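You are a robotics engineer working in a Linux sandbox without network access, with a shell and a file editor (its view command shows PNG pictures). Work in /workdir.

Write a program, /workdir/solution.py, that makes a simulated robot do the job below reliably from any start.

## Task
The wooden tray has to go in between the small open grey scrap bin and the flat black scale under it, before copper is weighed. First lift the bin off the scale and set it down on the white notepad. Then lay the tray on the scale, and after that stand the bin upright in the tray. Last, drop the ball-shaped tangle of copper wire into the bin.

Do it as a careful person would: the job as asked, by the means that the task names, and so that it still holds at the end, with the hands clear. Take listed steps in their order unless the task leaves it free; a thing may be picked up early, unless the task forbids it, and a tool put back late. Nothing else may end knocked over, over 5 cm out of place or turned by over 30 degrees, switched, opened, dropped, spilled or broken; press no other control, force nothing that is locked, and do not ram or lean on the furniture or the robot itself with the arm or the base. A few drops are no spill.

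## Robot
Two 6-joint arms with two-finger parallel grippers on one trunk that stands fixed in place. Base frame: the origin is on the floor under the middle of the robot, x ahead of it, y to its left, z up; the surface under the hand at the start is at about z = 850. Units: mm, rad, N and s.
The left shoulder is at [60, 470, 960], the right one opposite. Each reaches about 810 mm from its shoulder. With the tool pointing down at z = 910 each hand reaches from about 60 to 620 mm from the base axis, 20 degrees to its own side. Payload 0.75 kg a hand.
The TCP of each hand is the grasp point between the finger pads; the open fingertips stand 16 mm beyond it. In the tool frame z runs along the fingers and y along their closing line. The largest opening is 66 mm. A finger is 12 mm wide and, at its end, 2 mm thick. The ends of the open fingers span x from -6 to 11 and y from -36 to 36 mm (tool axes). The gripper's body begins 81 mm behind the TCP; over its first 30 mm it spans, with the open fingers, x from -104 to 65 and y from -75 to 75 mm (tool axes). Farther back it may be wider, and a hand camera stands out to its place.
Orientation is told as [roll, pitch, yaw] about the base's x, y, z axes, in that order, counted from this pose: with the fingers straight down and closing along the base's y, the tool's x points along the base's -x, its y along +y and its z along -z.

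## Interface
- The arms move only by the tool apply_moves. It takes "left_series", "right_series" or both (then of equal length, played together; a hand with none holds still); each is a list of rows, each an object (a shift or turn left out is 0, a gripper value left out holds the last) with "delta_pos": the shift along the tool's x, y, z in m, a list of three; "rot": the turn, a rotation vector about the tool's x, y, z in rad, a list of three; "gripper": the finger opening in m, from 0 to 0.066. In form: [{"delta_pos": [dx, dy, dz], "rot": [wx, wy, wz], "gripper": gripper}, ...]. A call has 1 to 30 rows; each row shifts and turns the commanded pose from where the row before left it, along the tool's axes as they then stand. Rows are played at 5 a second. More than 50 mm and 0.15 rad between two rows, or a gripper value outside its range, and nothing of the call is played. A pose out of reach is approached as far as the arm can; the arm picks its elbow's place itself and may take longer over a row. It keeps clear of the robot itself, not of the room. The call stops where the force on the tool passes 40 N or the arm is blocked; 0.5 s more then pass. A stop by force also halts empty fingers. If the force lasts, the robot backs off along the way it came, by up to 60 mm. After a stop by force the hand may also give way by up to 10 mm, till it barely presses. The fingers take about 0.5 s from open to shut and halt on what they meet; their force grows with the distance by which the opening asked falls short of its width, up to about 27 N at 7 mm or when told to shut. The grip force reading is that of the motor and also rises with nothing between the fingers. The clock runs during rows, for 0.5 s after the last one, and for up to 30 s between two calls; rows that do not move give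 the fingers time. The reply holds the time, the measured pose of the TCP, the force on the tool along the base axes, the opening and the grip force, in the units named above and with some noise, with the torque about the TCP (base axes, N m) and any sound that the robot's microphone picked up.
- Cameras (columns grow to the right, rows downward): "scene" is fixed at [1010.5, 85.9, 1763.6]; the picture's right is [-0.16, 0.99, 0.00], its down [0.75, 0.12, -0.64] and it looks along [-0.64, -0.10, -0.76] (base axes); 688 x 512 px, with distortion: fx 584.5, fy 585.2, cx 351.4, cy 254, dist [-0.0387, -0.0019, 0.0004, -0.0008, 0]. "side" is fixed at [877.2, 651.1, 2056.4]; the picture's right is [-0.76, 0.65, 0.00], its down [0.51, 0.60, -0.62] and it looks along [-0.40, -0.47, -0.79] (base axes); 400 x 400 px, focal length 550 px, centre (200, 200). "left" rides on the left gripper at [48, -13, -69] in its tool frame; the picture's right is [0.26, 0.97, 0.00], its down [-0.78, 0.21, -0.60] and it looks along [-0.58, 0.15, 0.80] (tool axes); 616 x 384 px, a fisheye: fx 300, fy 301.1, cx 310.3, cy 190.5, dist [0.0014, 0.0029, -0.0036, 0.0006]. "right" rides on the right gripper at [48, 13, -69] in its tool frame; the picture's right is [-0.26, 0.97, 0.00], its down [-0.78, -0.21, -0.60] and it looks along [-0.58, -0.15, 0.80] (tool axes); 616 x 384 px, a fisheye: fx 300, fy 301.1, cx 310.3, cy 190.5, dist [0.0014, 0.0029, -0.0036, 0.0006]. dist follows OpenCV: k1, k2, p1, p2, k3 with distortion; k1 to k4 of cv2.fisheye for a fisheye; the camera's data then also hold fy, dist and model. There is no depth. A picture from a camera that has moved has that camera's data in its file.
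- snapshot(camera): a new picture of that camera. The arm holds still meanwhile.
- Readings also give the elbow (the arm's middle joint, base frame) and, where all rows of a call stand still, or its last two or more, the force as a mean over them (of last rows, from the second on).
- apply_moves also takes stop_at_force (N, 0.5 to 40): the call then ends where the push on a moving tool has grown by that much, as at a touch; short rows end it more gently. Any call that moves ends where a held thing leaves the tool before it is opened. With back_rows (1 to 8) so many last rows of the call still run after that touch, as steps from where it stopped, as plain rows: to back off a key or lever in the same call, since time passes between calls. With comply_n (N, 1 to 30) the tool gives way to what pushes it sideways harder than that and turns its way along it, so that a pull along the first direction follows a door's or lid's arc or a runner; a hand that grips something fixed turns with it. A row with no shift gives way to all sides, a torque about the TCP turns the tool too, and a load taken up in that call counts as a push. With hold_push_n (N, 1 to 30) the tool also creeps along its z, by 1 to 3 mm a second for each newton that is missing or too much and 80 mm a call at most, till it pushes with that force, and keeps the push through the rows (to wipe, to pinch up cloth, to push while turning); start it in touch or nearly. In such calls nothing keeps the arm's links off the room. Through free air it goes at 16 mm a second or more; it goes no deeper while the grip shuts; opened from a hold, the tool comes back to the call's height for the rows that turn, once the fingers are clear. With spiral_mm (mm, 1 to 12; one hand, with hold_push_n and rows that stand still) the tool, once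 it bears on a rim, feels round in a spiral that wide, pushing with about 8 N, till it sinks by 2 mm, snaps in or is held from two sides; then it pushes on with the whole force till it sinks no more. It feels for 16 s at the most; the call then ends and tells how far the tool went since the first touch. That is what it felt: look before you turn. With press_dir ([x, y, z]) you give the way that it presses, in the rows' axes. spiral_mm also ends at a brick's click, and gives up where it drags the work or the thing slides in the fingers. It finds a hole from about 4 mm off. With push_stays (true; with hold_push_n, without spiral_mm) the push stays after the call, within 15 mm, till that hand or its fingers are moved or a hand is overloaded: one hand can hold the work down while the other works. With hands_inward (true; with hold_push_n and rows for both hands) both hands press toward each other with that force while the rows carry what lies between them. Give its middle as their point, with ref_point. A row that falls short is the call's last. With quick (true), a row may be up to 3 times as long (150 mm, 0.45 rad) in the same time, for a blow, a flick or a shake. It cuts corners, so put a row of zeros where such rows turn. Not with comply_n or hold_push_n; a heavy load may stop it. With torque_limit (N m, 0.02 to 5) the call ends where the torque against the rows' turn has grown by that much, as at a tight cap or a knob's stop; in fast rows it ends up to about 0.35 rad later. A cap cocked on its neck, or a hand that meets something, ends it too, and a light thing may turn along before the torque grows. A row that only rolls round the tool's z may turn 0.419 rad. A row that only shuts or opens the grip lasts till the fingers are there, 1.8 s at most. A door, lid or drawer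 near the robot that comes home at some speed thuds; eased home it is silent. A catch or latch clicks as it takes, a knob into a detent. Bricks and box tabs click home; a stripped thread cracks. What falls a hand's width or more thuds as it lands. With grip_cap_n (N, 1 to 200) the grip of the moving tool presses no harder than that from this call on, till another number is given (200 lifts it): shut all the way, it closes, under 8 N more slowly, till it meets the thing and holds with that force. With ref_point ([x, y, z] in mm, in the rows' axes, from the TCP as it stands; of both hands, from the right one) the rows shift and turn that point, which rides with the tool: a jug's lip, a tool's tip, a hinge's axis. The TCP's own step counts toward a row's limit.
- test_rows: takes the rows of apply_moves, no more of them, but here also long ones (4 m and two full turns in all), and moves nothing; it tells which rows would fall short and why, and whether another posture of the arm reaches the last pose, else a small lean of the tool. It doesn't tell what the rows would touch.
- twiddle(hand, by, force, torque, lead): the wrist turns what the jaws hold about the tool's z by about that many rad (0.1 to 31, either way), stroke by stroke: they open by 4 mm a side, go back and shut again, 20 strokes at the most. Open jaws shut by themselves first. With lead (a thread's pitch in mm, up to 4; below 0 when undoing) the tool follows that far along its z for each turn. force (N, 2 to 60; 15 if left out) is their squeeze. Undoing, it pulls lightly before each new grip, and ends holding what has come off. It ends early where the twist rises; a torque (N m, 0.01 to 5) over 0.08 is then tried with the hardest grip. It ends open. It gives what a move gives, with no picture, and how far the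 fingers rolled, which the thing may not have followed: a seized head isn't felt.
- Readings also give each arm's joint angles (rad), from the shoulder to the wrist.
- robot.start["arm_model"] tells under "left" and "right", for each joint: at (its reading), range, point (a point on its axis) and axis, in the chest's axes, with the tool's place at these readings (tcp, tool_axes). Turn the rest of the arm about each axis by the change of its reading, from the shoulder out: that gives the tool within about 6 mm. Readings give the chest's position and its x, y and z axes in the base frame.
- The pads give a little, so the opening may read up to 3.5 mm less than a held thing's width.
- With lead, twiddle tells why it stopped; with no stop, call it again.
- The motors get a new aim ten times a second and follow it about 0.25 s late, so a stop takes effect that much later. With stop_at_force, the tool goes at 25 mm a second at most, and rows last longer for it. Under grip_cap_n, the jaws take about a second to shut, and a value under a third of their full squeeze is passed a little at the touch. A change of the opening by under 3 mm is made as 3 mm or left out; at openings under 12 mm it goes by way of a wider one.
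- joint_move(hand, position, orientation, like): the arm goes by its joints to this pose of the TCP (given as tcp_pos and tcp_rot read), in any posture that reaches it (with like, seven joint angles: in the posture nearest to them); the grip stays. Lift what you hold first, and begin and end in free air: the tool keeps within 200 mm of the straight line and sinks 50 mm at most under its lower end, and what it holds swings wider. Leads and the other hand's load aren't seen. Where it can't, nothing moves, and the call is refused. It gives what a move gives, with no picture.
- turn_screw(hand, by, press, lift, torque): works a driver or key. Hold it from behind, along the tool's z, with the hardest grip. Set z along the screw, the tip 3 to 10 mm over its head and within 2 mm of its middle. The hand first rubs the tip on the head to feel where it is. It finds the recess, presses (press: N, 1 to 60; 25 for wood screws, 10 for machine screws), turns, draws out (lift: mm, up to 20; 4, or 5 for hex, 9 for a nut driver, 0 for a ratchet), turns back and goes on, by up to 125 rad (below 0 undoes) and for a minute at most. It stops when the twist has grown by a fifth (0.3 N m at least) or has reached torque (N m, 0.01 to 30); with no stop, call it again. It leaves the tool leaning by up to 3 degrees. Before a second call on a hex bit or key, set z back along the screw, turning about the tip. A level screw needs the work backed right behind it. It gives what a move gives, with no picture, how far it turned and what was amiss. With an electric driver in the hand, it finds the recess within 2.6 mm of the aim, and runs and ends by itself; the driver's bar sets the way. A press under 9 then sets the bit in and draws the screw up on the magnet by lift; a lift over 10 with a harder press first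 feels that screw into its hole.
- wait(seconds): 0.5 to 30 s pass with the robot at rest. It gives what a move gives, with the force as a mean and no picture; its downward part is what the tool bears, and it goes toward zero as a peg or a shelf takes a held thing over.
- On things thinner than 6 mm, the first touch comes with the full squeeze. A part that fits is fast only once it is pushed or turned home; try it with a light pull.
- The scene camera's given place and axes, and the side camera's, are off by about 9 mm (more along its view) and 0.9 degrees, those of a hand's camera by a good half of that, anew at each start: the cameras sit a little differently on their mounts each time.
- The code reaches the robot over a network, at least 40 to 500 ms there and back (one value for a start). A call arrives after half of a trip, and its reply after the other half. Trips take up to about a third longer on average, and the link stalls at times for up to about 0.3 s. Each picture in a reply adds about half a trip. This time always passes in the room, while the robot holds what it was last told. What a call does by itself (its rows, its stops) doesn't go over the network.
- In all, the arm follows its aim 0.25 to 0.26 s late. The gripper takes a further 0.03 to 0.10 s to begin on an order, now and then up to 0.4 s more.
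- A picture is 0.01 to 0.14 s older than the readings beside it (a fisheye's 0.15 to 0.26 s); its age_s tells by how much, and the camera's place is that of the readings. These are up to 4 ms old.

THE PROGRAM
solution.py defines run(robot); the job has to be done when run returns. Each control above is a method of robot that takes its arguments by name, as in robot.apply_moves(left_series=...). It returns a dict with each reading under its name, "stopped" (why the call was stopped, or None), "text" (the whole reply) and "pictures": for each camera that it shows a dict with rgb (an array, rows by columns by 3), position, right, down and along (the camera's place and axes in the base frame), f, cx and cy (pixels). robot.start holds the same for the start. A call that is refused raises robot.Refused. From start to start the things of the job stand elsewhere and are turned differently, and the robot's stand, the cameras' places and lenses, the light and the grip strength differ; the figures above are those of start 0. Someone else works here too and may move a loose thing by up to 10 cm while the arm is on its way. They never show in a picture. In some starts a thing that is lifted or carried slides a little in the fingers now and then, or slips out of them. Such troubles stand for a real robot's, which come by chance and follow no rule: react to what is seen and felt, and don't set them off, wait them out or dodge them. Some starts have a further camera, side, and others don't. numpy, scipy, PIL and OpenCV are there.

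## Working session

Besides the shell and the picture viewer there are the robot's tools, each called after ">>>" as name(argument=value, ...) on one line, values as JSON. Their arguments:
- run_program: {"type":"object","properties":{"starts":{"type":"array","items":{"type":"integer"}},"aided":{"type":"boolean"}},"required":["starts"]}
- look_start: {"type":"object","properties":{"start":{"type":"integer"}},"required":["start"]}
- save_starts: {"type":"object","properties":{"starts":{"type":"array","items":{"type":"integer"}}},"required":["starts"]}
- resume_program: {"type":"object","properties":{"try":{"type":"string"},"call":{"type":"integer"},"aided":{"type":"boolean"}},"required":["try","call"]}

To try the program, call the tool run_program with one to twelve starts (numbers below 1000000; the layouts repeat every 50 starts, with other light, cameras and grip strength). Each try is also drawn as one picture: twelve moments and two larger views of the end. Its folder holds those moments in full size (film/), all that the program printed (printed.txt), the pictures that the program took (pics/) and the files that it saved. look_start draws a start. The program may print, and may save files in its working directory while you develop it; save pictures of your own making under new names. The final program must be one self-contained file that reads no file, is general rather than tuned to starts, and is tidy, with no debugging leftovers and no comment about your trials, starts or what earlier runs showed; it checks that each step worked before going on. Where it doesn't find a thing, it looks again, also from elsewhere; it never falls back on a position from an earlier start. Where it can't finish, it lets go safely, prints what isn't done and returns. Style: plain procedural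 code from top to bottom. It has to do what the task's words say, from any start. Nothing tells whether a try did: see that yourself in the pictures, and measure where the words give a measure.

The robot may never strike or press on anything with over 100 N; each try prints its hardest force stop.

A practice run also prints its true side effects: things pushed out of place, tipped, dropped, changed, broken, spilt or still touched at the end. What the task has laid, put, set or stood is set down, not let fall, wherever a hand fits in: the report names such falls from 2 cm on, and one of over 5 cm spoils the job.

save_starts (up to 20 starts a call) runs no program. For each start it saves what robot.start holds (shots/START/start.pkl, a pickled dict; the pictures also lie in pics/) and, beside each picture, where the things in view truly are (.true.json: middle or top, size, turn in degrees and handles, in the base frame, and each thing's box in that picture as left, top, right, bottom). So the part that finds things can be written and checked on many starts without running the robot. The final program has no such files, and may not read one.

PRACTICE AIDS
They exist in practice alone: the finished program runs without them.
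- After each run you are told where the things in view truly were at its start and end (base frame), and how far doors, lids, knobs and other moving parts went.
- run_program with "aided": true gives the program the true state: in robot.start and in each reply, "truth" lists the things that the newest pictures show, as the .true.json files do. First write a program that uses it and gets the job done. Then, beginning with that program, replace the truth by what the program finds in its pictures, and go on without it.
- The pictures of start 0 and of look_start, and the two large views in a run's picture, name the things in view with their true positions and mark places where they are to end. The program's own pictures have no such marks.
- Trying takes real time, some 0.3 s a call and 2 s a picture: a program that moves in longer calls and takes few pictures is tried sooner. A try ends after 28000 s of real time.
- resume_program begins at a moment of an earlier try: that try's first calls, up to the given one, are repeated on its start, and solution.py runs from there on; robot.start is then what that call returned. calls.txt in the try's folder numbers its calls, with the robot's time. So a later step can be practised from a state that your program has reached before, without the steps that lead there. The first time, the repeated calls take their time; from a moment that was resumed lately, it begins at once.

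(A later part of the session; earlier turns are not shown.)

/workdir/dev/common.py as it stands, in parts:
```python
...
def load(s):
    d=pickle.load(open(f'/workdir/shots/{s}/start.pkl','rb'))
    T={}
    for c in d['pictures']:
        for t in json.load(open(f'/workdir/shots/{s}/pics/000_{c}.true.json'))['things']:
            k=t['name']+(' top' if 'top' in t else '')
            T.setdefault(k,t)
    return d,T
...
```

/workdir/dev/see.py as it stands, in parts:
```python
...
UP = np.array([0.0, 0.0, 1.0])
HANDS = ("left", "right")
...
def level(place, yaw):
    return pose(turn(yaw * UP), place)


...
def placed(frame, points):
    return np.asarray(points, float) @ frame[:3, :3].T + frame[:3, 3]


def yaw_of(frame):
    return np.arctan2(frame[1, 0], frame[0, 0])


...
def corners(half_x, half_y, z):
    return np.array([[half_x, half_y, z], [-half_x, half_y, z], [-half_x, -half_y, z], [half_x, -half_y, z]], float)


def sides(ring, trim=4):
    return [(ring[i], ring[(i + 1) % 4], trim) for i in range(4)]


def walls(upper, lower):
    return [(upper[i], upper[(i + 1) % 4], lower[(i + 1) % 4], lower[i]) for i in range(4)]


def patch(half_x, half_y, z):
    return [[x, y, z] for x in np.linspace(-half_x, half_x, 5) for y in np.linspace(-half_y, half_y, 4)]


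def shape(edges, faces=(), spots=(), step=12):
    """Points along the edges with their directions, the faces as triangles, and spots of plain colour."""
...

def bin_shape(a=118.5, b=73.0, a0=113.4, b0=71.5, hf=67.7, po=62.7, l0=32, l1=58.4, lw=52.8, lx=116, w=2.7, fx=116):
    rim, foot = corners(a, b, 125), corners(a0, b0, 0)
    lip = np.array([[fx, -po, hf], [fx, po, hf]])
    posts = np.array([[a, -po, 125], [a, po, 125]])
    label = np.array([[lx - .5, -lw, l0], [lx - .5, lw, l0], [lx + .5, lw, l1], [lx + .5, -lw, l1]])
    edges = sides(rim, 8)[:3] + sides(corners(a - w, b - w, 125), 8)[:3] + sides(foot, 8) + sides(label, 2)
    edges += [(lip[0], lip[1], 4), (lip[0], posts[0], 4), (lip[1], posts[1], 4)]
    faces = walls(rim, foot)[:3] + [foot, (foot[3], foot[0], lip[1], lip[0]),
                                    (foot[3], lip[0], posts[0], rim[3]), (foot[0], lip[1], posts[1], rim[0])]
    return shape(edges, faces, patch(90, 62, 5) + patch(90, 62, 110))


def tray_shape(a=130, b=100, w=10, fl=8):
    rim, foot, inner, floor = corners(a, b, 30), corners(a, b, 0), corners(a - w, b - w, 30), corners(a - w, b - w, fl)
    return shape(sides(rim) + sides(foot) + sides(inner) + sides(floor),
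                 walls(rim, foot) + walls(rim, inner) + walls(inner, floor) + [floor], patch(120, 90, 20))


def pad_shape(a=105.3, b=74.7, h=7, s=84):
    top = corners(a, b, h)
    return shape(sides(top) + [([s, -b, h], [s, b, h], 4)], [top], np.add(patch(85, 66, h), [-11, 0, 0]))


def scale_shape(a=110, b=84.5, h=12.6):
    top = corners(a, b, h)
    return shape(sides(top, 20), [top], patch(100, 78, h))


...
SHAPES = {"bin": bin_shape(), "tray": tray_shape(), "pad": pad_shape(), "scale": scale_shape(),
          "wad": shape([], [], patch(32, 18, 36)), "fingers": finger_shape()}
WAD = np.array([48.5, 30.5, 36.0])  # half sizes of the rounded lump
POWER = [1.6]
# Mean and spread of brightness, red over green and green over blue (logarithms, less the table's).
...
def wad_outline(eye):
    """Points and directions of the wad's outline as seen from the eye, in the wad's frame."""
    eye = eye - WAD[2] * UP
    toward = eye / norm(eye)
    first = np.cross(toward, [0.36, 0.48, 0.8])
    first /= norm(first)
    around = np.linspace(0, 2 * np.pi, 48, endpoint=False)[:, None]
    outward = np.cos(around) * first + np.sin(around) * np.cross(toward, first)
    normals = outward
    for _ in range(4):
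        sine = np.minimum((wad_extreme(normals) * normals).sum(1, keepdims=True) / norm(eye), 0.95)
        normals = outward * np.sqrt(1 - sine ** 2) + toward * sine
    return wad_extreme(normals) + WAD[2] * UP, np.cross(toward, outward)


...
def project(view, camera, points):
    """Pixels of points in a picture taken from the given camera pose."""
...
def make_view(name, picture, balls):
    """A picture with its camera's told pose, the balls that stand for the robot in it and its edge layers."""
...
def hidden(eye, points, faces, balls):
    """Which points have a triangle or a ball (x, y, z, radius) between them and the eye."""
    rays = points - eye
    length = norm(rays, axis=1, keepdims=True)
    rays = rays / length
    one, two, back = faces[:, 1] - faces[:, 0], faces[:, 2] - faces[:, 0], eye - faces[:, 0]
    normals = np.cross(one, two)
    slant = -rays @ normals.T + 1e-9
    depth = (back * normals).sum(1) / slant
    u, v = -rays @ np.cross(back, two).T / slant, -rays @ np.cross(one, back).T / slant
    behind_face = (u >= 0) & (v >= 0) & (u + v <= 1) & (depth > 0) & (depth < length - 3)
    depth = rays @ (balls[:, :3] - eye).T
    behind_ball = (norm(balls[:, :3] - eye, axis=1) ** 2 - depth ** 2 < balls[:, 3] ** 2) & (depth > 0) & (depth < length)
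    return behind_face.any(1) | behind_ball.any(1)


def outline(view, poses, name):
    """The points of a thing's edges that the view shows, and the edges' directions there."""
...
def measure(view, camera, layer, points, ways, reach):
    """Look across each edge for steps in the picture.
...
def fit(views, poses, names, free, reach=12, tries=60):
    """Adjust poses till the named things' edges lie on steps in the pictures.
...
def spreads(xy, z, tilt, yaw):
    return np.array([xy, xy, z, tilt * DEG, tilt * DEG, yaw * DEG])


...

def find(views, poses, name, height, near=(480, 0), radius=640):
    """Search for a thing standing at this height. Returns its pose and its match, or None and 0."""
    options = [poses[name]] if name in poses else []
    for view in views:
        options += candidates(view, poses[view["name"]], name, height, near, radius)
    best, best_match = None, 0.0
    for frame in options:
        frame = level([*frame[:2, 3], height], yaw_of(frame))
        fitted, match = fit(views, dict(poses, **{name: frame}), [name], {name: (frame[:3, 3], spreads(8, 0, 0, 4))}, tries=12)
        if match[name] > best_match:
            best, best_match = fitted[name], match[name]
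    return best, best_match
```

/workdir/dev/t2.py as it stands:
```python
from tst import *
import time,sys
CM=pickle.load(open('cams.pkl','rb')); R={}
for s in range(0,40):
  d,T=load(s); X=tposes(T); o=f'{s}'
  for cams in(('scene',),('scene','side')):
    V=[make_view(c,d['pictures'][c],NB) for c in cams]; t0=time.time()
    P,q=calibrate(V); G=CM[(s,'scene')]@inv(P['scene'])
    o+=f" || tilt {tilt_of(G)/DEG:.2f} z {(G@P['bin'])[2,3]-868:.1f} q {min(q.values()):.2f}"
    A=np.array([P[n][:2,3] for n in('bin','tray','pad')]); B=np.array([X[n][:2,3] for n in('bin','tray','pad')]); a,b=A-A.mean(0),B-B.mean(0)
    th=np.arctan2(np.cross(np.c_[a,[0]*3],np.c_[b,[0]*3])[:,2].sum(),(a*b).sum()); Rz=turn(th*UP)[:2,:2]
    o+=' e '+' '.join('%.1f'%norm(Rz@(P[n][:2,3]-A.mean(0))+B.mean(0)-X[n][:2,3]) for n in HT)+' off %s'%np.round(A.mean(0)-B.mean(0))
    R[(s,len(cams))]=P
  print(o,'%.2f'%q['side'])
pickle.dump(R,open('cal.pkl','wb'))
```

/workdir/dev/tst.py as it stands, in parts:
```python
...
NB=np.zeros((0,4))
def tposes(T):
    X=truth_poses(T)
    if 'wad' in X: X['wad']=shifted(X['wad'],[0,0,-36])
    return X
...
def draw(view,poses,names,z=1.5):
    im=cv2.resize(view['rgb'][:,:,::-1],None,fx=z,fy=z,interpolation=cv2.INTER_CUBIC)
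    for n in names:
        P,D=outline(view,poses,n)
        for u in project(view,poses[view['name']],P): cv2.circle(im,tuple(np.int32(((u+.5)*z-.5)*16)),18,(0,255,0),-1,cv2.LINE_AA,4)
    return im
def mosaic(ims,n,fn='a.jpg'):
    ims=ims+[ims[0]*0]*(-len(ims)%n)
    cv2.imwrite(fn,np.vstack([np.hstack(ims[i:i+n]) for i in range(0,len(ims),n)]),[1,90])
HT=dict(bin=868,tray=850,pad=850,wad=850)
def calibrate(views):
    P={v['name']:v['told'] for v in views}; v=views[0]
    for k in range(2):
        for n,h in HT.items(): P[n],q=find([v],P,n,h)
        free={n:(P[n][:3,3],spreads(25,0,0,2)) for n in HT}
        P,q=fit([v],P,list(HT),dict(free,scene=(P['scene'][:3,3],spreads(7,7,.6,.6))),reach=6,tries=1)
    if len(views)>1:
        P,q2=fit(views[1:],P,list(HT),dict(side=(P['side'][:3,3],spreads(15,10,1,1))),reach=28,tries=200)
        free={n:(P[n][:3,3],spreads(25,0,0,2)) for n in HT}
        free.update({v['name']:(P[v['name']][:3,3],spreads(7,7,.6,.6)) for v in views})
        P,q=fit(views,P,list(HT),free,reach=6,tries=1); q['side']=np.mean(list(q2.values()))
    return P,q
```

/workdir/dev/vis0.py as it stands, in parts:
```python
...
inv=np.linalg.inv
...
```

View /workdir/dev/a.jpg

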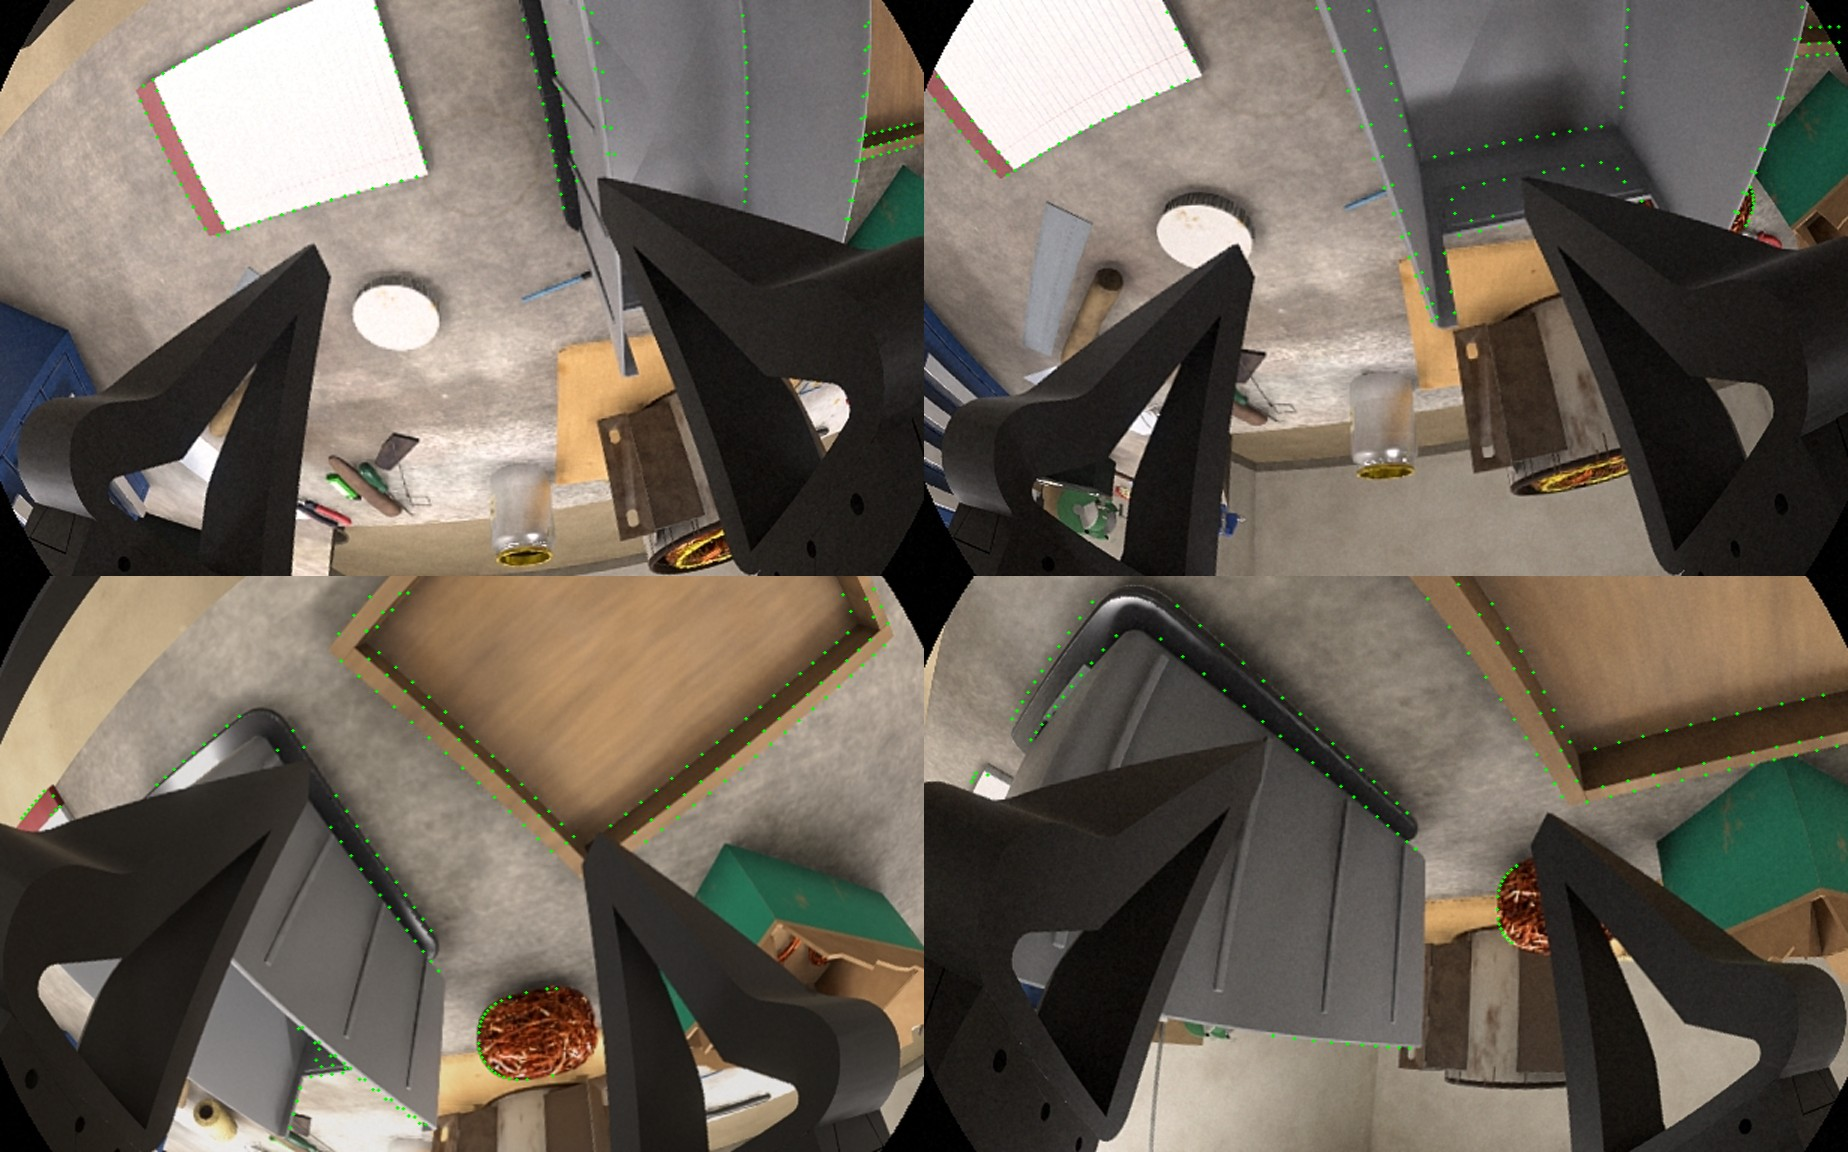

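```bash
cd /workdir/dev; python3 - <<'E'
s=open('see.py').read()
i=s.index('def bin_shape'); j=s.index('def tray_shape')
s=s[:i]+'''def bin_shape(a=117.5, b=73.0, a0=113.4, b0=71.5, hf=67.7, po=62.7, l0=32, l1=58.4, lw=52.8, lx=116, w=2.7, fx=116, ai=110.5, bi=68.5, fl=5, lx1=117):
    rim, foot, floor = corners(a, b, 125), corners(a0, b0, 0), corners(ai, bi, fl)
    lip = np.array([[fx, -po, hf], [fx, po, hf]])
    posts = np.array([[a, -po, 125], [a, po, 125]])
    label = np.array([[lx, -lw, l0], [lx, lw, l0], [lx1, lw, l1], [lx1, -lw, l1]])
    edges = sides(rim, 8)[:3] + sides(corners(a - w, b - w, 125), 8)[:3] + sides(foot, 8) + sides(floor, 8) + sides(label, 2)
    edges += [(lip[0], lip[1], 4), (lip[0], posts[0], 4), (lip[1], posts[1], 4)] + [(rim[i], foot[i], 6) for i in range(4)]
    faces = walls(rim, foot)[:3] + [foot, (foot[3], foot[0], lip[1], lip[0]),
                                    (foot[3], lip[0], posts[0], rim[3]), (foot[0], lip[1], posts[1], rim[0])]
    return shape(edges, np.array(faces) * [0.988, 0.98, 0.985] + UP, patch(90, 62, 5) + patch(90, 62, 110))


'''+s[j:]
s=s.replace("(depth < length - 3)","(depth < length - 0.5)")
s=s.replace("POWER = [1.6]","POWER = [1.6, 36.0]").replace("WAD[2] * UP","POWER[1] * UP")
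open('see.py','w').write(s)
E
cat > dims2.py <<'E'
from tst import *
import see, inspect
FN=dict(bin=bin_shape,tray=tray_shape,pad=pad_shape,scale=scale_shape)
PAR={k:np.array(f.__defaults__,float) for k,f in FN.items()}; PAR['wad']=np.r_[WAD,POWER]
N=list(PAR); CM=pickle.load(open('cams.pkl','rb')); V=[]
for s in range(40):
    d,T=load(s); X=tposes(T)
    for c in('scene','side'):
        v=make_view(c,d['pictures'][c],NB); P,q=fit([v],dict(X,**{c:v['told']}),N[:4],{c:(v['told'][:3,3],spreads(8,8,.7,.7))},reach=30,tries=100)
        V.append([v,P,v['told'][:3,3]]); 
        if norm(P[c][:3,3]-CM[(s,c)][:3,3])>8: print(s,c,P[c][:3,3]-v['told'][:3,3],CM[(s,c)][:3,3]-v['told'][:3,3])
for o in pickle.load(open('hand.pkl','rb')):
    if sum(x>.45 for k,x in o['q'].items() if k!='wad')>=2: V.append([make_view(o['h'],o['v'],o['v']['balls']),o['P'],o['T'][:3,3]])
idx=np.cumsum([0]+[len(PAR[k]) for k in N])
def setp(k,p):
    if k=='wad': WAD[:]=p[:3]; POWER[:]=p[3:]
    else: SHAPES[k]=FN[k](*p)
for it in range(7):
    H=np.eye(idx[-1])*.5; b=np.zeros(idx[-1]); st={}
    dP={k:np.stack([(FN[k](*(PAR[k]+e*1e-4))['points']-SHAPES[k]['points'])*1e4 for e in np.eye(len(PAR[k]))],-1) for k in FN}
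    for vv in V:
        v,P,piv=vv; c=v['name']; P,q=fit([v],P,N[:4],{c:(piv,spreads(8,8,1,1))},reach=4,tries=1); vv[1]=P
        As=[];Bs=[];ds=[];ws=[]
        for i,k in enumerate(N):
            p,w_=outline(v,P,k)
            if len(p)<2: continue
            g,pl,stg=measure(v,P[c],'copper' if k=='wad' else 'log',p,w_,5)
            wd=2.5 if (it<3 or k=='wad') else 1.2
            pull=stg*np.exp(-.5*(pl/wd)**2); d=pl[np.arange(len(p)),pull.argmax(1)]; w=pull.max(1)
            loc=placed(inv(P[k]),p); B=np.zeros((len(p),idx[-1]))
            if k=='wad':
                eye=placed(inv(P[k]),P[c][:3,3]); p0=wad_outline(eye)[0]; dd=[]
                for e in np.eye(5): setp(k,PAR[k]+e*1e-4); dd.append((wad_outline(eye)[0]-p0)*1e4)
                setp(k,PAR[k]); dp=np.stack(dd,-1)
            else: p0=SHAPES[k]['points']; dp=dP[k]
            J=norm(loc[:,None]-p0,axis=2).argmin(1)
            B[:,idx[i]:idx[i+1]]=np.einsum('ni,nij->nj',g@P[k][:3,:3],dp[J])
            As.append(-np.hstack([g,np.cross(p-piv,g)])); Bs.append(B); ds.append(d); ws.append(w)
            for j,dd,ww in zip(J,d,w): st.setdefault((k,c in HANDS),[]).append((j,dd,ww))
        A,B,d,w=map(np.concatenate,(As,Bs,ds,ws)); AA=inv(A.T@(A*w[:,None])+np.diag([.01]*3+[100]*3)); AB=A.T@(B*w[:,None])
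        H+=B.T@(B*w[:,None])-AB.T@AA@AB; b+=B.T@(w*d)-AB.T@AA@(A.T@(w*d))
    for j in(idx[1],idx[1]+1): H[j,j]+=1e6
    x=np.linalg.solve(H,b)
    for i,k in enumerate(N): PAR[k]+=x[idx[i]:idx[i+1]]; setp(k,PAR[k])
for k in N: print(k,dict(zip(inspect.signature(FN[k]).parameters,np.round(PAR[k],1).tolist())) if k in FN else PAR[k])
for k in sorted(st):
    a=np.array(st[k]); print(k,len(a),'mad %.2f w %.2f'%(np.median(np.abs(a[:,1])),a[:,2].mean()))
for hd in(False,True):
    a=np.array(st[('bin',hd)]); ways=SHAPES['bin']['ways']; pts=SHAPES['bin']['points']; eid=np.r_[0,np.cumsum((norm(np.diff(pts,axis=0),axis=1)>14)|(norm(np.diff(ways,axis=0),axis=1)>.1))]
    print([(int(e),int((m:=eid[a[:,0].astype(int)]==e).sum()),round(float(np.median(a[m,1])),1),round(float(a[m,2].mean()),2)) for e in np.unique(eid[a[:,0].astype(int)])])
pickle.dump({(i//2,v[0]['name']):v[1][v[0]['name']] for i,v in enumerate(V[:80])},open('cams.pkl','wb'))
E
OMP_NUM_THREADS=1 python3 dims2.py
```

```text
3 side [ 1.79 -8.68 -4.13] [-7.18 -8.84 -2.57]
12 side [0.68 4.29 2.27] [21.56  0.37 -3.34]
14 side [ 6.35 -6.54 -2.08] [ 1.47 -4.97  4.65]
21 side [ 4.39 -7.29  6.58] [-0.73 -4.32 13.28]
37 scene [ 5.61 -5.36  9.54] [-34.4  -10.02  33.64]
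bin {'a': 117.2, 'b': 72.1, 'a0': 113.2, 'b0': 70.9, 'hf': 69.3, 'po': 62.6, 'l0': 35.7, 'l1': 60.7, 'lw': 52.8, 'lx': 118.0, 'w': -0.0, 'fx': 113.7, 'ai': 114.2, 'bi': 72.2, 'fl': 2.1, 'lx1': 118.2}
tray {'a': 130.0, 'b': 100.0, 'w': 10.2, 'fl': 8.4}
pad {'a': 105.4, 'b': 74.7, 'h': 6.3, 's': 83.8}
scale {'a': 109.1, 'b': 83.8, 'h': 11.8}
wad [49.65 30.32 36.75  1.57 36.08]
('bin', False) 17228 mad 0.19 w 0.89
('bin', True) 5886 mad 0.30 w 0.83
('pad', False) 5386 mad 0.14 w 0.97
('pad', True) 2157 mad 0.14 w 0.91
('scale', False) 1224 mad 0.15 w 0.97
('scale', True) 1268 mad 0.37 w 0.86
('tray', False) 16264 mad 0.14 w 0.90
('tray', True) 5899 mad 0.22 w 0.85
('wad', False) 3840 mad 0.25 w 0.95
('wad', True) 1206 mad 0.62 w 0.87
[(0, 1440, -0.1, 0.86), (1, 880, 0.1, 0.92), (2, 1440, -0.0, 0.96), (3, 1440, -0.2, 0.86), (4, 880, 0.1, 0.92), (5, 1440, -0.1, 0.96), (6, 738, 0.2, 0.95), (8, 685, 0.3, 0.9), (9, 794, -0.0, 0.92), (10, 740, 0.0, 0.97), (12, 687, 0.1, 0.95), (13, 875, 0.0, 0.91), (14, 640, 0.0, 0.98), (15, 160, 0.1, 0.96), (16, 640, 0.0, 0.91), (17, 160, -0.1, 0.97), (18, 798, -0.0, 0.97), (19, 320, -0.2, 0.83), (20, 318, -0.2, 0.71), (21, 720, 0.2, 0.7), (22, 369, 0.2, 0.9), (23, 344, 0.3, 0.82), (24, 720, -0.3, 0.63)]
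[(0, 522, 0.1, 0.84), (1, 177, 0.0, 0.95), (2, 361, 0.0, 0.92), (3, 522, 0.1, 0.84), (4, 177, -0.0, 0.95), (5, 361, -0.0, 0.92), (6, 588, -0.4, 0.82), (7, 386, 0.3, 0.78), (8, 392, -0.2, 0.86), (10, 585, -0.1, 0.9), (11, 421, 0.0, 0.78), (12, 392, 0.1, 0.91), (18, 123, -0.0, 0.78), (19, 40, -0.1, 0.77), (20, 8, -0.4, 0.58), (21, 251, -0.0, 0.84), (22, 272, -0.1, 0.47), (23, 254, 0.3, 0.76), (24, 54, -0.6, 0.48)]
```

```bash
cd /workdir/dev; python3 - <<'E'
s=open('see.py').read()
i=s.index('def bin_shape'); j=s.index('def tray_shape')
s=s[:i]+'''def bin_shape(a=117.2, b=72.1, a0=113.5, b0=71.3, hf=69.3, po=62.6, l0=35.7, l1=60.7, lw=52.8, lx=118, fx=115, z0=0.5):
    rim, foot = corners(a, b, 125), corners(a0, b0, z0)
    lip = np.array([[fx, -po, hf], [fx, po, hf]])
    posts = np.array([[a, -po, 125], [a, po, 125]])
    label = np.array([[lx, -lw, l0], [lx, lw, l0], [lx, lw, l1], [lx, -lw, l1]])
    edges = sides(rim, 8)[:3] + sides(foot, 8) + sides(label, 2) + [(rim[i], foot[i], 6) for i in range(4)]
    edges += [(lip[0], lip[1], 4), (lip[0], posts[0], 4), (lip[1], posts[1], 4)]
    faces = walls(rim, foot)[:3] + [foot, (foot[3], foot[0], lip[1], lip[0]),
                                    (foot[3], lip[0], posts[0], rim[3]), (foot[0], lip[1], posts[1], rim[0])]
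    return shape(edges, faces, patch(90, 62, 5) + patch(90, 62, 110))


'''+s[j:]
s=s.replace("(depth < length - 0.5)","(depth < length - 2)").replace("[48.5, 30.5, 36.0]","[49.6, 30.3, 36.7]").replace("POWER = [1.6, 36.0]","POWER = [1.57, 36.0]")
s=s.replace("w=10, fl=8)","w=10.2, fl=8.4)").replace("a=105.3, b=74.7, h=7, s=84","a=105.4, b=74.7, h=6.3, s=83.8").replace("a=110, b=84.5, h=12.6","a=109.3, b=84, h=12")
open('see.py','w').write(s)
E
OMP_NUM_THREADS=1 python3 t5.py | grep -E "^[0-9]+ l 2[34]"; OMP_NUM_THREADS=1 python3 dims2.py | grep -v "^\["
cat > t7.py <<'E'
from tst import *
H=pickle.load(open('hand.pkl','rb')); ims=[]
for o in H:
    if o['i']==24:
        v=make_view('left',o['v'],o['v']['balls']); im=draw(v,o['P'],['wad'],3); u=project(v,o['P']['left'],placed(o['P']['wad'],[0,0,36]))*3
        x,y=int(u[0])-260,max(0,int(u[1])-220); ims.append(im[y:y+440,x:x+520])
mosaic(ims[:6],3)
E
python3 t7.py
```

```text
1 l 23 [ 534.  139. 1042.] dp [-5.  -4.4  4.6] dr [-4.  -1.9  2.9] 0.71 0.00 0.00 0.00 0.70 0.1
1 l 24 [576. 110. 993.] dp [-1.3 -4.2  4.9] dr [-3.  -1.4  2.1] 0.62 0.00 0.00 0.00 0.78 0.0
2 l 23 [ 525.  254. 1040.] dp [-2.5 -4.1 -4.5] dr [ 3.7 -1.7 -0.1] 0.62 0.00 0.00 0.00 0.87 0.0
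2 l 24 [568. 226. 990.] dp [-1.  -2.5 -3.1] dr [ 4.8 -2.8  1.6] 0.32 0.00 0.00 0.00 0.82 0.0
3 l 23 [ 499.  189. 1041.] dp [-2.   3.4 -0.3] dr [-3.   1.7  2.4] 0.77 0.00 0.00 0.00 0.82 0.0
3 l 24 [539. 158. 991.] dp [-1.3 -0.   1.6] dr [-1.9  2.   1.3] 0.38 0.00 0.00 0.00 0.83 0.0
4 l 23 [ 558.  197. 1043.] dp [-1.5 -1.9  4. ] dr [ 0.3 -3.8 -2.6] 0.47 0.00 0.00 0.00 0.83 0.0
4 l 24 [598. 171. 992.] dp [-0.3 -2.9  1.7] dr [ 0.2 -4.  -3.9] 0.24 0.00 0.00 0.00 0.85 0.0
5 l 23 [ 498.  246. 1040.] dp [ 0.8 -1.5 -4.6] dr [2.1 1.2 1.4] 0.71 0.00 0.00 0.00 0.83 0.1
5 l 24 [539. 217. 992.] dp [ 0.7  2.3 -1.2] dr [2.7 0.3 2.2] 0.43 0.18 0.00 0.33 0.81 0.0
8 l 23 [ 547.  220. 1039.] dp [-0.3  0.7  1.2] dr [-2.2 -0.2  1.1] 0.76 0.00 0.00 0.00 0.78 0.0
8 l 24 [589. 192. 989.] dp [ 0.6 -2.2  1.3] dr [-0.9  0.4  0.6] 0.36 0.00 0.00 0.00 0.83 0.0
16 l 23 [ 605.  217. 1040.] dp [2.1 3.9 1.9] dr [-1.   0.4 -2.2] 0.75 0.00 0.00 0.00 0.92 0.0
16 l 24 [649. 188. 991.] dp [1.3 1.2 1.7] dr [-0.3  0.4 -1.9] 0.53 0.00 0.00 0.00 0.90 0.0
18 l 23 [ 579.  230. 1042.] dp [ 1.5  1.3 -1.1] dr [ 0.6  1.9 -0.5] 0.67 0.00 0.00 0.00 0.88 0.0
18 l 24 [621. 203. 990.] dp [ 0.8  0.5 -1.6] dr [ 1.2  1.6 -0.8] 0.25 0.00 0.00 0.00 0.88 0.0
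21 side [ 3.29 -3.46 10.06] [  2.23 -11.08   5.47]
bin {'a': 117.1, 'b': 72.0, 'a0': 113.8, 'b0': 71.2, 'hf': 70.0, 'po': 62.9, 'l0': 36.4, 'l1': 61.0, 'lw': 52.8, 'lx': 118.2, 'fx': 114.0, 'z0': 1.6}
tray {'a': 130.0, 'b': 100.0, 'w': 10.1, 'fl': 8.5}
pad {'a': 105.4, 'b': 74.7, 'h': 6.8, 's': 83.9}
scale {'a': 109.3, 'b': 83.7, 'h': 12.2}
wad [49.59 30.27 36.64  1.56 36.22]
('bin', False) 13821 mad 0.24 w 0.84
('bin', True) 4182 mad 0.36 w 0.79
('pad', False) 5376 mad 0.13 w 0.97
('pad', True) 2195 mad 0.14 w 0.91
('scale', False) 1211 mad 0.12 w 0.98
('scale', True) 1288 mad 0.26 w 0.88
('tray', False) 16248 mad 0.13 w 0.90
('tray', True) 6051 mad 0.21 w 0.86
('wad', False) 3840 mad 0.24 w 0.95
('wad', True) 1246 mad 0.60 w 0.88
```

View /workdir/dev/a.jpg

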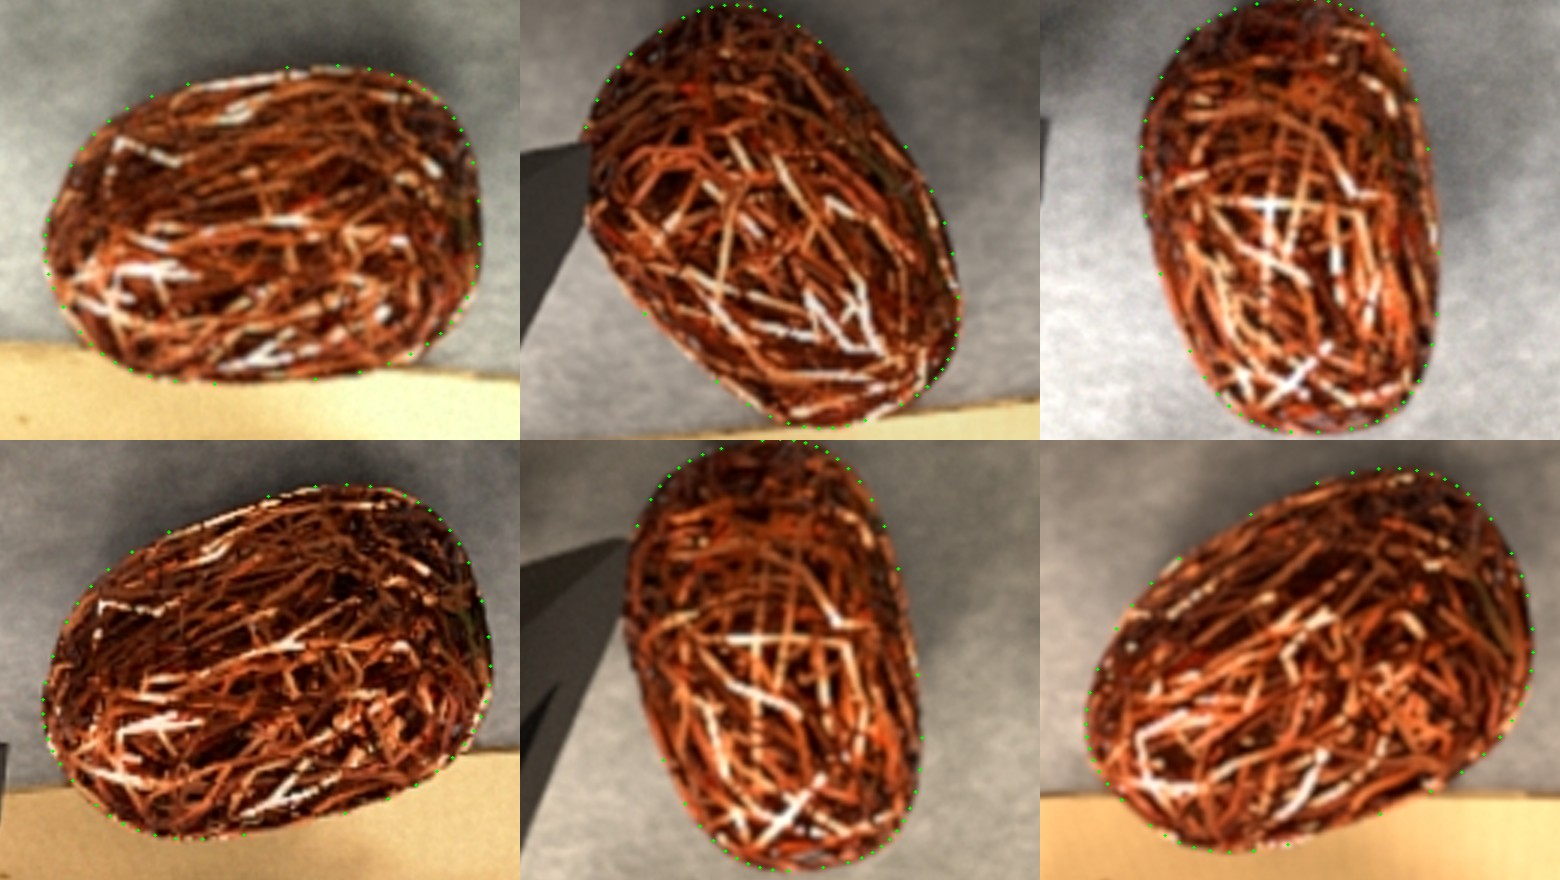

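```bash
cd /workdir/dev; python3 - <<'E'
s=open('see.py').read()
s=s.replace("a=117.2, b=72.1, a0=113.5, b0=71.3, hf=69.3, po=62.6, l0=35.7, l1=60.7, lw=52.8, lx=118, fx=115, z0=0.5","a=117.1, b=72.0, a0=113.8, b0=71.2, hf=70, po=62.9, l0=36.4, l1=61, lw=52.8, lx=118.2, fx=114, z0=1.6")
s=s.replace("h=6.3, s=83.8","h=6.8, s=83.9").replace("POWER = [1.57, 36.0]","POWER = [1.56, 36.2]")
s=s.replace("def find(views, poses, name, height, near=(480, 0), radius=640):","def find(views, poses, name, height, near=(480, 0), radius=640, slack=0):")
s=s.replace("spreads(8, 0, 0, 4))}, tries=12)","spreads(8, slack, slack / 15, 4))}, tries=20)")
open('see.py','w').write(s)
s=open('tst.py').read()
s=s.replace("""        for n,h in HT.items(): P[n],q=find([v],P,n,h)
""","""        eye=P['scene'][:3,3]
        for n,h in HT.items():
            f,q=find([v],P,n,h,slack=(12,4)[k]); P[n]=level(eye+(f[:3,3]-eye)*(h-eye[2])/(f[2,3]-eye[2]),yaw_of(f))
""")
s=s.replace("spreads(7,7,.6,.6))),reach=6,tries=1)\n    if","spreads(7,7,.6,.6))),reach=9,tries=1)\n    if")
open('tst.py','w').write(s)
E
OMP_NUM_THREADS=1 python3 t2.py
```

```text
0 || tilt 0.19 z 0.5 q 0.78 e 0.9 0.1 0.8 0.1 off [6. 8.] || tilt 0.16 z 0.2 q 0.77 e 0.7 0.2 0.6 0.0 off [6. 7.] 0.91
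1 || tilt 0.08 z -1.4 q 0.78 e 0.2 0.6 0.5 0.5 off [-5.  4.] || tilt 0.13 z -0.9 q 0.77 e 0.6 0.1 0.6 0.3 off [-4.  6.] 0.87
2 || tilt 0.06 z -1.3 q 0.81 e 0.4 0.6 0.4 1.0 off [  5. -16.] || tilt 0.09 z -1.0 q 0.80 e 0.6 0.2 0.4 0.6 off [  5. -15.] 0.89
3 || tilt 0.26 z -0.0 q 0.81 e 0.9 0.2 1.1 1.1 off [ -1. -13.] || tilt 0.15 z -0.7 q 0.80 e 0.4 0.4 0.8 0.9 off [  0. -12.] 0.90
4 || tilt 0.29 z 0.8 q 0.78 e 1.1 0.5 0.7 1.3 off [-1. -5.] || tilt 0.21 z 0.1 q 0.79 e 0.8 0.2 0.7 1.1 off [-1. -4.] 0.91
5 || tilt 0.23 z -0.4 q 0.83 e 0.7 0.4 1.0 1.3 off [10. -3.] || tilt 0.14 z -0.1 q 0.80 e 0.5 0.3 0.5 0.8 off [11. -3.] 0.89
6 || tilt 0.12 z 1.9 q 0.76 e 0.7 0.5 1.2 0.6 off [5. 1.] || tilt 0.04 z 1.6 q 0.79 e 0.2 0.6 0.8 0.3 off [ 5. -0.] 0.87
7 || tilt 0.33 z -1.2 q 0.81 e 1.0 0.6 1.4 0.9 off [ 5. -5.] || tilt 0.25 z -1.1 q 0.82 e 0.6 0.5 0.8 0.6 off [ 5. -4.] 0.87
8 || tilt 0.08 z -0.3 q 0.82 e 0.3 0.1 0.2 0.4 off [ 6. -0.] || tilt 0.08 z -0.1 q 0.84 e 0.3 0.0 0.3 0.4 off [ 6. -0.] 0.90
9 || tilt 0.21 z 2.6 q 0.75 e 0.3 0.6 0.8 0.8 off [-6.  8.] || tilt 0.10 z 1.2 q 0.79 e 0.4 0.1 0.5 0.3 off [-6.  8.] 0.89
10 || tilt 0.19 z 2.5 q 0.78 e 0.2 0.9 1.0 0.7 off [-18.  -4.] || tilt 0.10 z 1.3 q 0.81 e 0.1 0.6 0.6 0.4 off [-18.  -4.] 0.89
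11 || tilt 0.20 z 1.0 q 0.81 e 0.7 0.2 0.5 0.2 off [7. 8.] || tilt 0.18 z 0.8 q 0.78 e 0.6 0.2 0.5 0.3 off [7. 8.] 0.86
12 || tilt 0.09 z 2.3 q 0.76 e 0.5 0.6 1.0 0.4 off [ -8. -12.] || tilt 0.11 z 1.7 q 0.76 e 0.5 0.2 0.7 0.4 off [ -7. -12.] 0.90
13 || tilt 0.19 z 0.9 q 0.79 e 0.6 0.0 0.6 0.4 off [ 4. -8.] || tilt 0.13 z 1.2 q 0.79 e 0.6 0.1 0.6 0.4 off [ 3. -7.] 0.90
14 || tilt 0.25 z -2.0 q 0.77 e 0.5 0.6 1.1 0.9 off [-4. -2.] || tilt 0.12 z -0.7 q 0.80 e 0.2 0.2 0.3 0.4 off [-4. -1.] 0.90
15 || tilt 0.35 z -0.1 q 0.76 e 1.1 0.3 1.4 1.3 off [-5.  1.] || tilt 0.13 z 1.1 q 0.77 e 0.4 0.3 0.1 0.5 off [-4.  4.] 0.80
16 || tilt 0.16 z 0.6 q 0.84 e 0.5 0.1 0.5 1.3 off [ 3. -0.] || tilt 0.07 z 0.7 q 0.82 e 0.4 0.3 0.2 0.5 off [4. 1.] 0.85
17 || tilt 0.13 z 0.2 q 0.78 e 0.5 0.1 0.4 1.0 off [ 1. -1.] || tilt 0.04 z 0.9 q 0.80 e 0.1 0.3 0.2 0.6 off [1. 0.] 0.86
18 || tilt 0.02 z 0.7 q 0.81 e 0.2 0.3 0.2 0.7 off [ 6. -7.] || tilt 0.03 z 0.6 q 0.80 e 0.3 0.3 0.4 0.5 off [ 6. -7.] 0.90
19 || tilt 0.36 z -2.6 q 0.79 e 0.9 1.1 2.0 1.3 off [ 4. -1.] || tilt 0.17 z -1.4 q 0.81 e 0.4 0.6 0.9 0.7 off [3. 1.] 0.90
20 || tilt 0.13 z 1.4 q 0.76 e 0.6 0.2 0.7 0.2 off [ 9. -3.] || tilt 0.12 z 1.2 q 0.78 e 0.6 0.1 0.6 0.2 off [ 9. -4.] 0.91
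21 || tilt 0.17 z -0.2 q 0.78 e 0.6 0.3 0.8 0.8 off [-9.  4.] || tilt 0.10 z 0.0 q 0.80 e 0.3 0.1 0.3 0.6 off [-9.  4.] 0.87
22 || tilt 0.17 z 1.7 q 0.77 e 0.6 0.6 1.0 0.5 off [ 3. -4.] || tilt 0.14 z 1.1 q 0.81 e 0.6 0.3 0.9 0.4 off [ 3. -4.] 0.91
23 || tilt 0.08 z 1.3 q 0.80 e 0.4 0.3 0.7 0.3 off [ 8. -5.] || tilt 0.08 z 1.4 q 0.79 e 0.5 0.2 0.7 0.1 off [ 9. -5.] 0.87
24 || tilt 0.09 z -0.3 q 0.79 e 0.2 0.1 0.3 0.5 off [-6. 12.] || tilt 0.07 z 0.1 q 0.79 e 0.3 0.2 0.4 0.2 off [-5. 13.] 0.87
25 || tilt 0.06 z 0.6 q 0.84 e 0.1 0.1 0.2 1.2 off [ 9. -2.] || tilt 0.11 z 1.3 q 0.75 e 0.4 0.7 1.0 0.5 off [10.  0.] 0.80
26 || tilt 0.32 z 4.0 q 0.77 e 0.3 1.7 1.8 1.6 off [ 3. -5.] || tilt 0.20 z 2.4 q 0.81 e 0.9 0.4 1.2 0.9 off [ 5. -5.] 0.86
27 || tilt 0.13 z 1.2 q 0.74 e 0.2 0.5 0.3 0.2 off [-20.   8.] || tilt 0.09 z 0.6 q 0.78 e 0.3 0.4 0.0 0.4 off [-19.   8.] 0.86
28 || tilt 0.22 z -0.9 q 0.84 e 0.5 0.6 1.0 0.7 off [-4. -6.] || tilt 0.10 z -0.5 q 0.80 e 0.2 0.3 0.3 0.4 off [-5. -5.] 0.88
29 || tilt 0.13 z 0.2 q 0.83 e 0.4 0.2 0.5 1.0 off [2. 6.] || tilt 0.04 z 0.2 q 0.82 e 0.1 0.1 0.1 0.6 off [2. 7.] 0.90
30 || tilt 0.12 z 1.5 q 0.77 e 0.7 0.2 0.7 0.3 off [ 2. 11.] || tilt 0.07 z 1.1 q 0.78 e 0.5 0.3 0.5 0.3 off [ 2. 10.] 0.89
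31 || tilt 0.14 z -0.5 q 0.75 e 0.3 0.4 0.5 0.7 off [ 7. -6.] || tilt 0.03 z 0.6 q 0.78 e 0.1 0.2 0.4 0.3 off [ 5. -5.] 0.86
32 || tilt 0.13 z 2.0 q 0.79 e 0.6 0.1 0.7 0.4 off [-7. 11.] || tilt 0.08 z 2.0 q 0.82 e 0.3 0.3 0.6 0.4 off [-7. 10.] 0.89
33 || tilt 0.15 z 1.4 q 0.76 e 0.4 0.2 0.6 0.2 off [5. 3.] || tilt 0.19 z 2.0 q 0.80 e 0.4 0.5 0.8 0.2 off [5. 3.] 0.91
34 || tilt 0.15 z 1.0 q 0.77 e 0.7 0.1 0.6 0.2 off [10. -2.] || tilt 0.14 z 1.1 q 0.77 e 0.6 0.1 0.5 0.3 off [ 9. -1.] 0.89
35 || tilt 0.31 z 5.5 q 0.73 e 0.9 0.7 1.5 1.6 off [-9.  2.] || tilt 0.13 z 2.3 q 0.77 e 0.5 0.3 0.7 0.6 off [-8. -0.] 0.89
36 || tilt 0.20 z 1.5 q 0.83 e 0.7 0.1 0.7 0.5 off [-11.   7.] || tilt 0.16 z 1.2 q 0.82 e 0.5 0.1 0.5 0.5 off [-11.   7.] 0.91
37 || tilt 0.17 z 1.5 q 0.82 e 0.6 0.1 0.5 0.3 off [-2.  4.] || tilt 0.09 z 0.8 q 0.80 e 0.3 0.1 0.2 0.3 off [-2.  3.] 0.89
38 || tilt 0.18 z 1.4 q 0.76 e 0.9 0.1 0.8 0.4 off [ -0. -15.] || tilt 0.12 z 1.1 q 0.76 e 0.6 0.1 0.6 0.3 off [ -0. -15.] 0.89
39 || tilt 1.09 z -6.7 q 0.52 e 0.8 0.6 0.3 3.7 off [-7.  2.] || tilt 0.09 z -0.3 q 0.74 e 0.4 0.1 0.4 0.5 off [-11.  -7.] 0.82
```

```bash
cd /workdir; grep -h -i -E "short|reach|left the|blocked|stopped" runs/*/printed.txt | cut -c1-420 | sed 's/^.*F \[[^]]*\]//' | sort | uniq -c | sort -rn | head -12; head -c 900 runs/004_start0/calls.txt; python3 -c "
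import pickle
L=pickle.load(open('runs/004_start0/log.pkl','rb')); print(L[5]['r']['text']); print(L[5]['r'].keys())"
```

```text
      1 right hand would fall short: row 1 (row 1: joint 5 at its end (1 is at the shoulder); short by 171.0 mm and 0.0 rad; no clear posture reaches the last pose from here)
      1 dict_keys(['stopped', 'text', 'taken', 'truth', 'pictures']) taken
      1 dict_keys(['stopped', 'text', 't', 'left_tcp_pos', 'left_tcp_rot', 'left_force', 'left_mean force', 'left_wrist_torque', 'left_grip_width', 'left_finger_force', 'left_joint angles', 'left_elbow', 'right_tcp_pos', 'right_tcp_rot', 'right_force', 'right_mean force', 'right_wrist_torque', 'right_grip_width', 'right_finger_force', 'right_joint angles', 'right_elbow', "right joints allow a turn about the tool's z of", 'ch
      1  g 0.0 21.0 stopped in row 12 (left hand): the force on the tool passed its limit at 48 N (the readings are from after the stop); the commanded pose is now the measured one ['stops so far: 1, the hardest at 48 N', 'stopped in row 12 (left hand): the force on the tool passed its limit at 48 N (the readings are from after the stop); the co
      1  g 0.0 21.0 stopped in row 1 (left hand): the held thing left the tool; the commanded pose is now the measured one ['stopped in row 1 (left hand): the held thing left the tool; the commanded pose is now the measured one']
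      1  g 0.0 19.6 stopped in row 17 (left hand): the held thing left the tool; the commanded pose is now the measured one ['stopped in row 17 (left hand): the held thing left the tool; the commanded pose is now the measured one']
1 0.1 s snapshot
2 1.5 s apply_moves
3 4.3 s apply_moves
4 5.1 s apply_moves
5 5.2 s snapshot
6 5.3 s snapshot
7 7.0 s apply_moves
8 7.0 s snapshot
9 8.7 s apply_moves
10 8.7 s snapshot
11 10.4 s apply_moves
12 10.4 s snapshot
13 12.8 s apply_moves
14 12.8 s snapshot
15 14.3 s apply_moves
16 15.1 s apply_moves
17 15.9 s apply_moves
18 16.0 s snapshot
19 16.1 s snapshot
20 18.0 s apply_moves
21 18.1 s snapshot
22 18.2 s snapshot
23 19.9 s apply_moves
24 19.9 s snapshot
25 20.1 s snapshot
26 20.2 s snapshot
27 20.3 s snapshot
28 23.9 s apply_moves
29 24.7 s apply_moves
30 24.8 s snapshot
31 24.9 s snapshot
32 25.1 s snapshot
33 25.9 s apply_moves
34 26.7 s apply_moves
35 27.5 s apply_moves
36 27.6 s snapshot
37 28.4 s apply_moves
38 29.2 s apply_moves
39 30.0 s apply_moves
40 30.1 s snapshot
41 30.9 s apply_moves
42 31.7 s apply_moves
43 32.5 s apply_moves
44 32.5 s snapshot
45 33.4 s applt: 12.8
left_tcp_pos: [252.7, 143.0, 1181.5]
left_tcp_rot: [0.009, 0.004, 0.0]
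left_force: [-0.5, 1.0, -1.5]
left_mean force: [-0.73, 1.64, -1.77]
left_wrist_torque: [-0.1, 0.01, -0.05]
left_grip_width: 66.0
left_finger_force: 0.1
left_joint angles: [1.038, 0.19, 0.0, 0.902, -0.002, 2.059, 1.038]
left_elbow: [117.9, 371.1, 1243.1]
right_tcp_pos: [456.0, -80.7, 1040.7]
right_tcp_rot: [0.0, -0.257, 0.002]
right_force: [9.7, 10.3, 6.3]
right_mean force: [10.11, 11.05, 6.32]
right_wrist_torque: [-0.12, 0.17, -0.04]
right_grip_width: 65.7
right_finger_force: 0.1
right_joint angles: [0.845, 0.653, 0.0, 0.679, -0.192, 1.639, 0.813]
right_elbow: [212.1, -298.0, 1161.9]
right joints allow a turn about the tool's z of: [2.094, -3.84]
chest position: [-0.1, 0.0, 959.9]
chest axes: [[1.0, 0.0, 0.0], [0.0, 1.0, 0.0], [0.0, 0.0, 1.0]]
dict_keys(['stopped', 'text', 't', 'left_tcp_pos', 'left_tcp_rot', 'left_force', 'left_mean force', 'left_wrist_torque', 'left_grip_width', 'left_finger_force', 'left_joint angles', 'left_elbow', 'right_tcp_pos', 'right_tcp_rot', 'right_force', 'right_mean force', 'right_wrist_torque', 'right_grip_width', 'right_finger_force', 'right_joint angles', 'right_elbow', "right joints allow a turn about the tool's z of", 'chest position', 'chest axes', 'truth'])
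```

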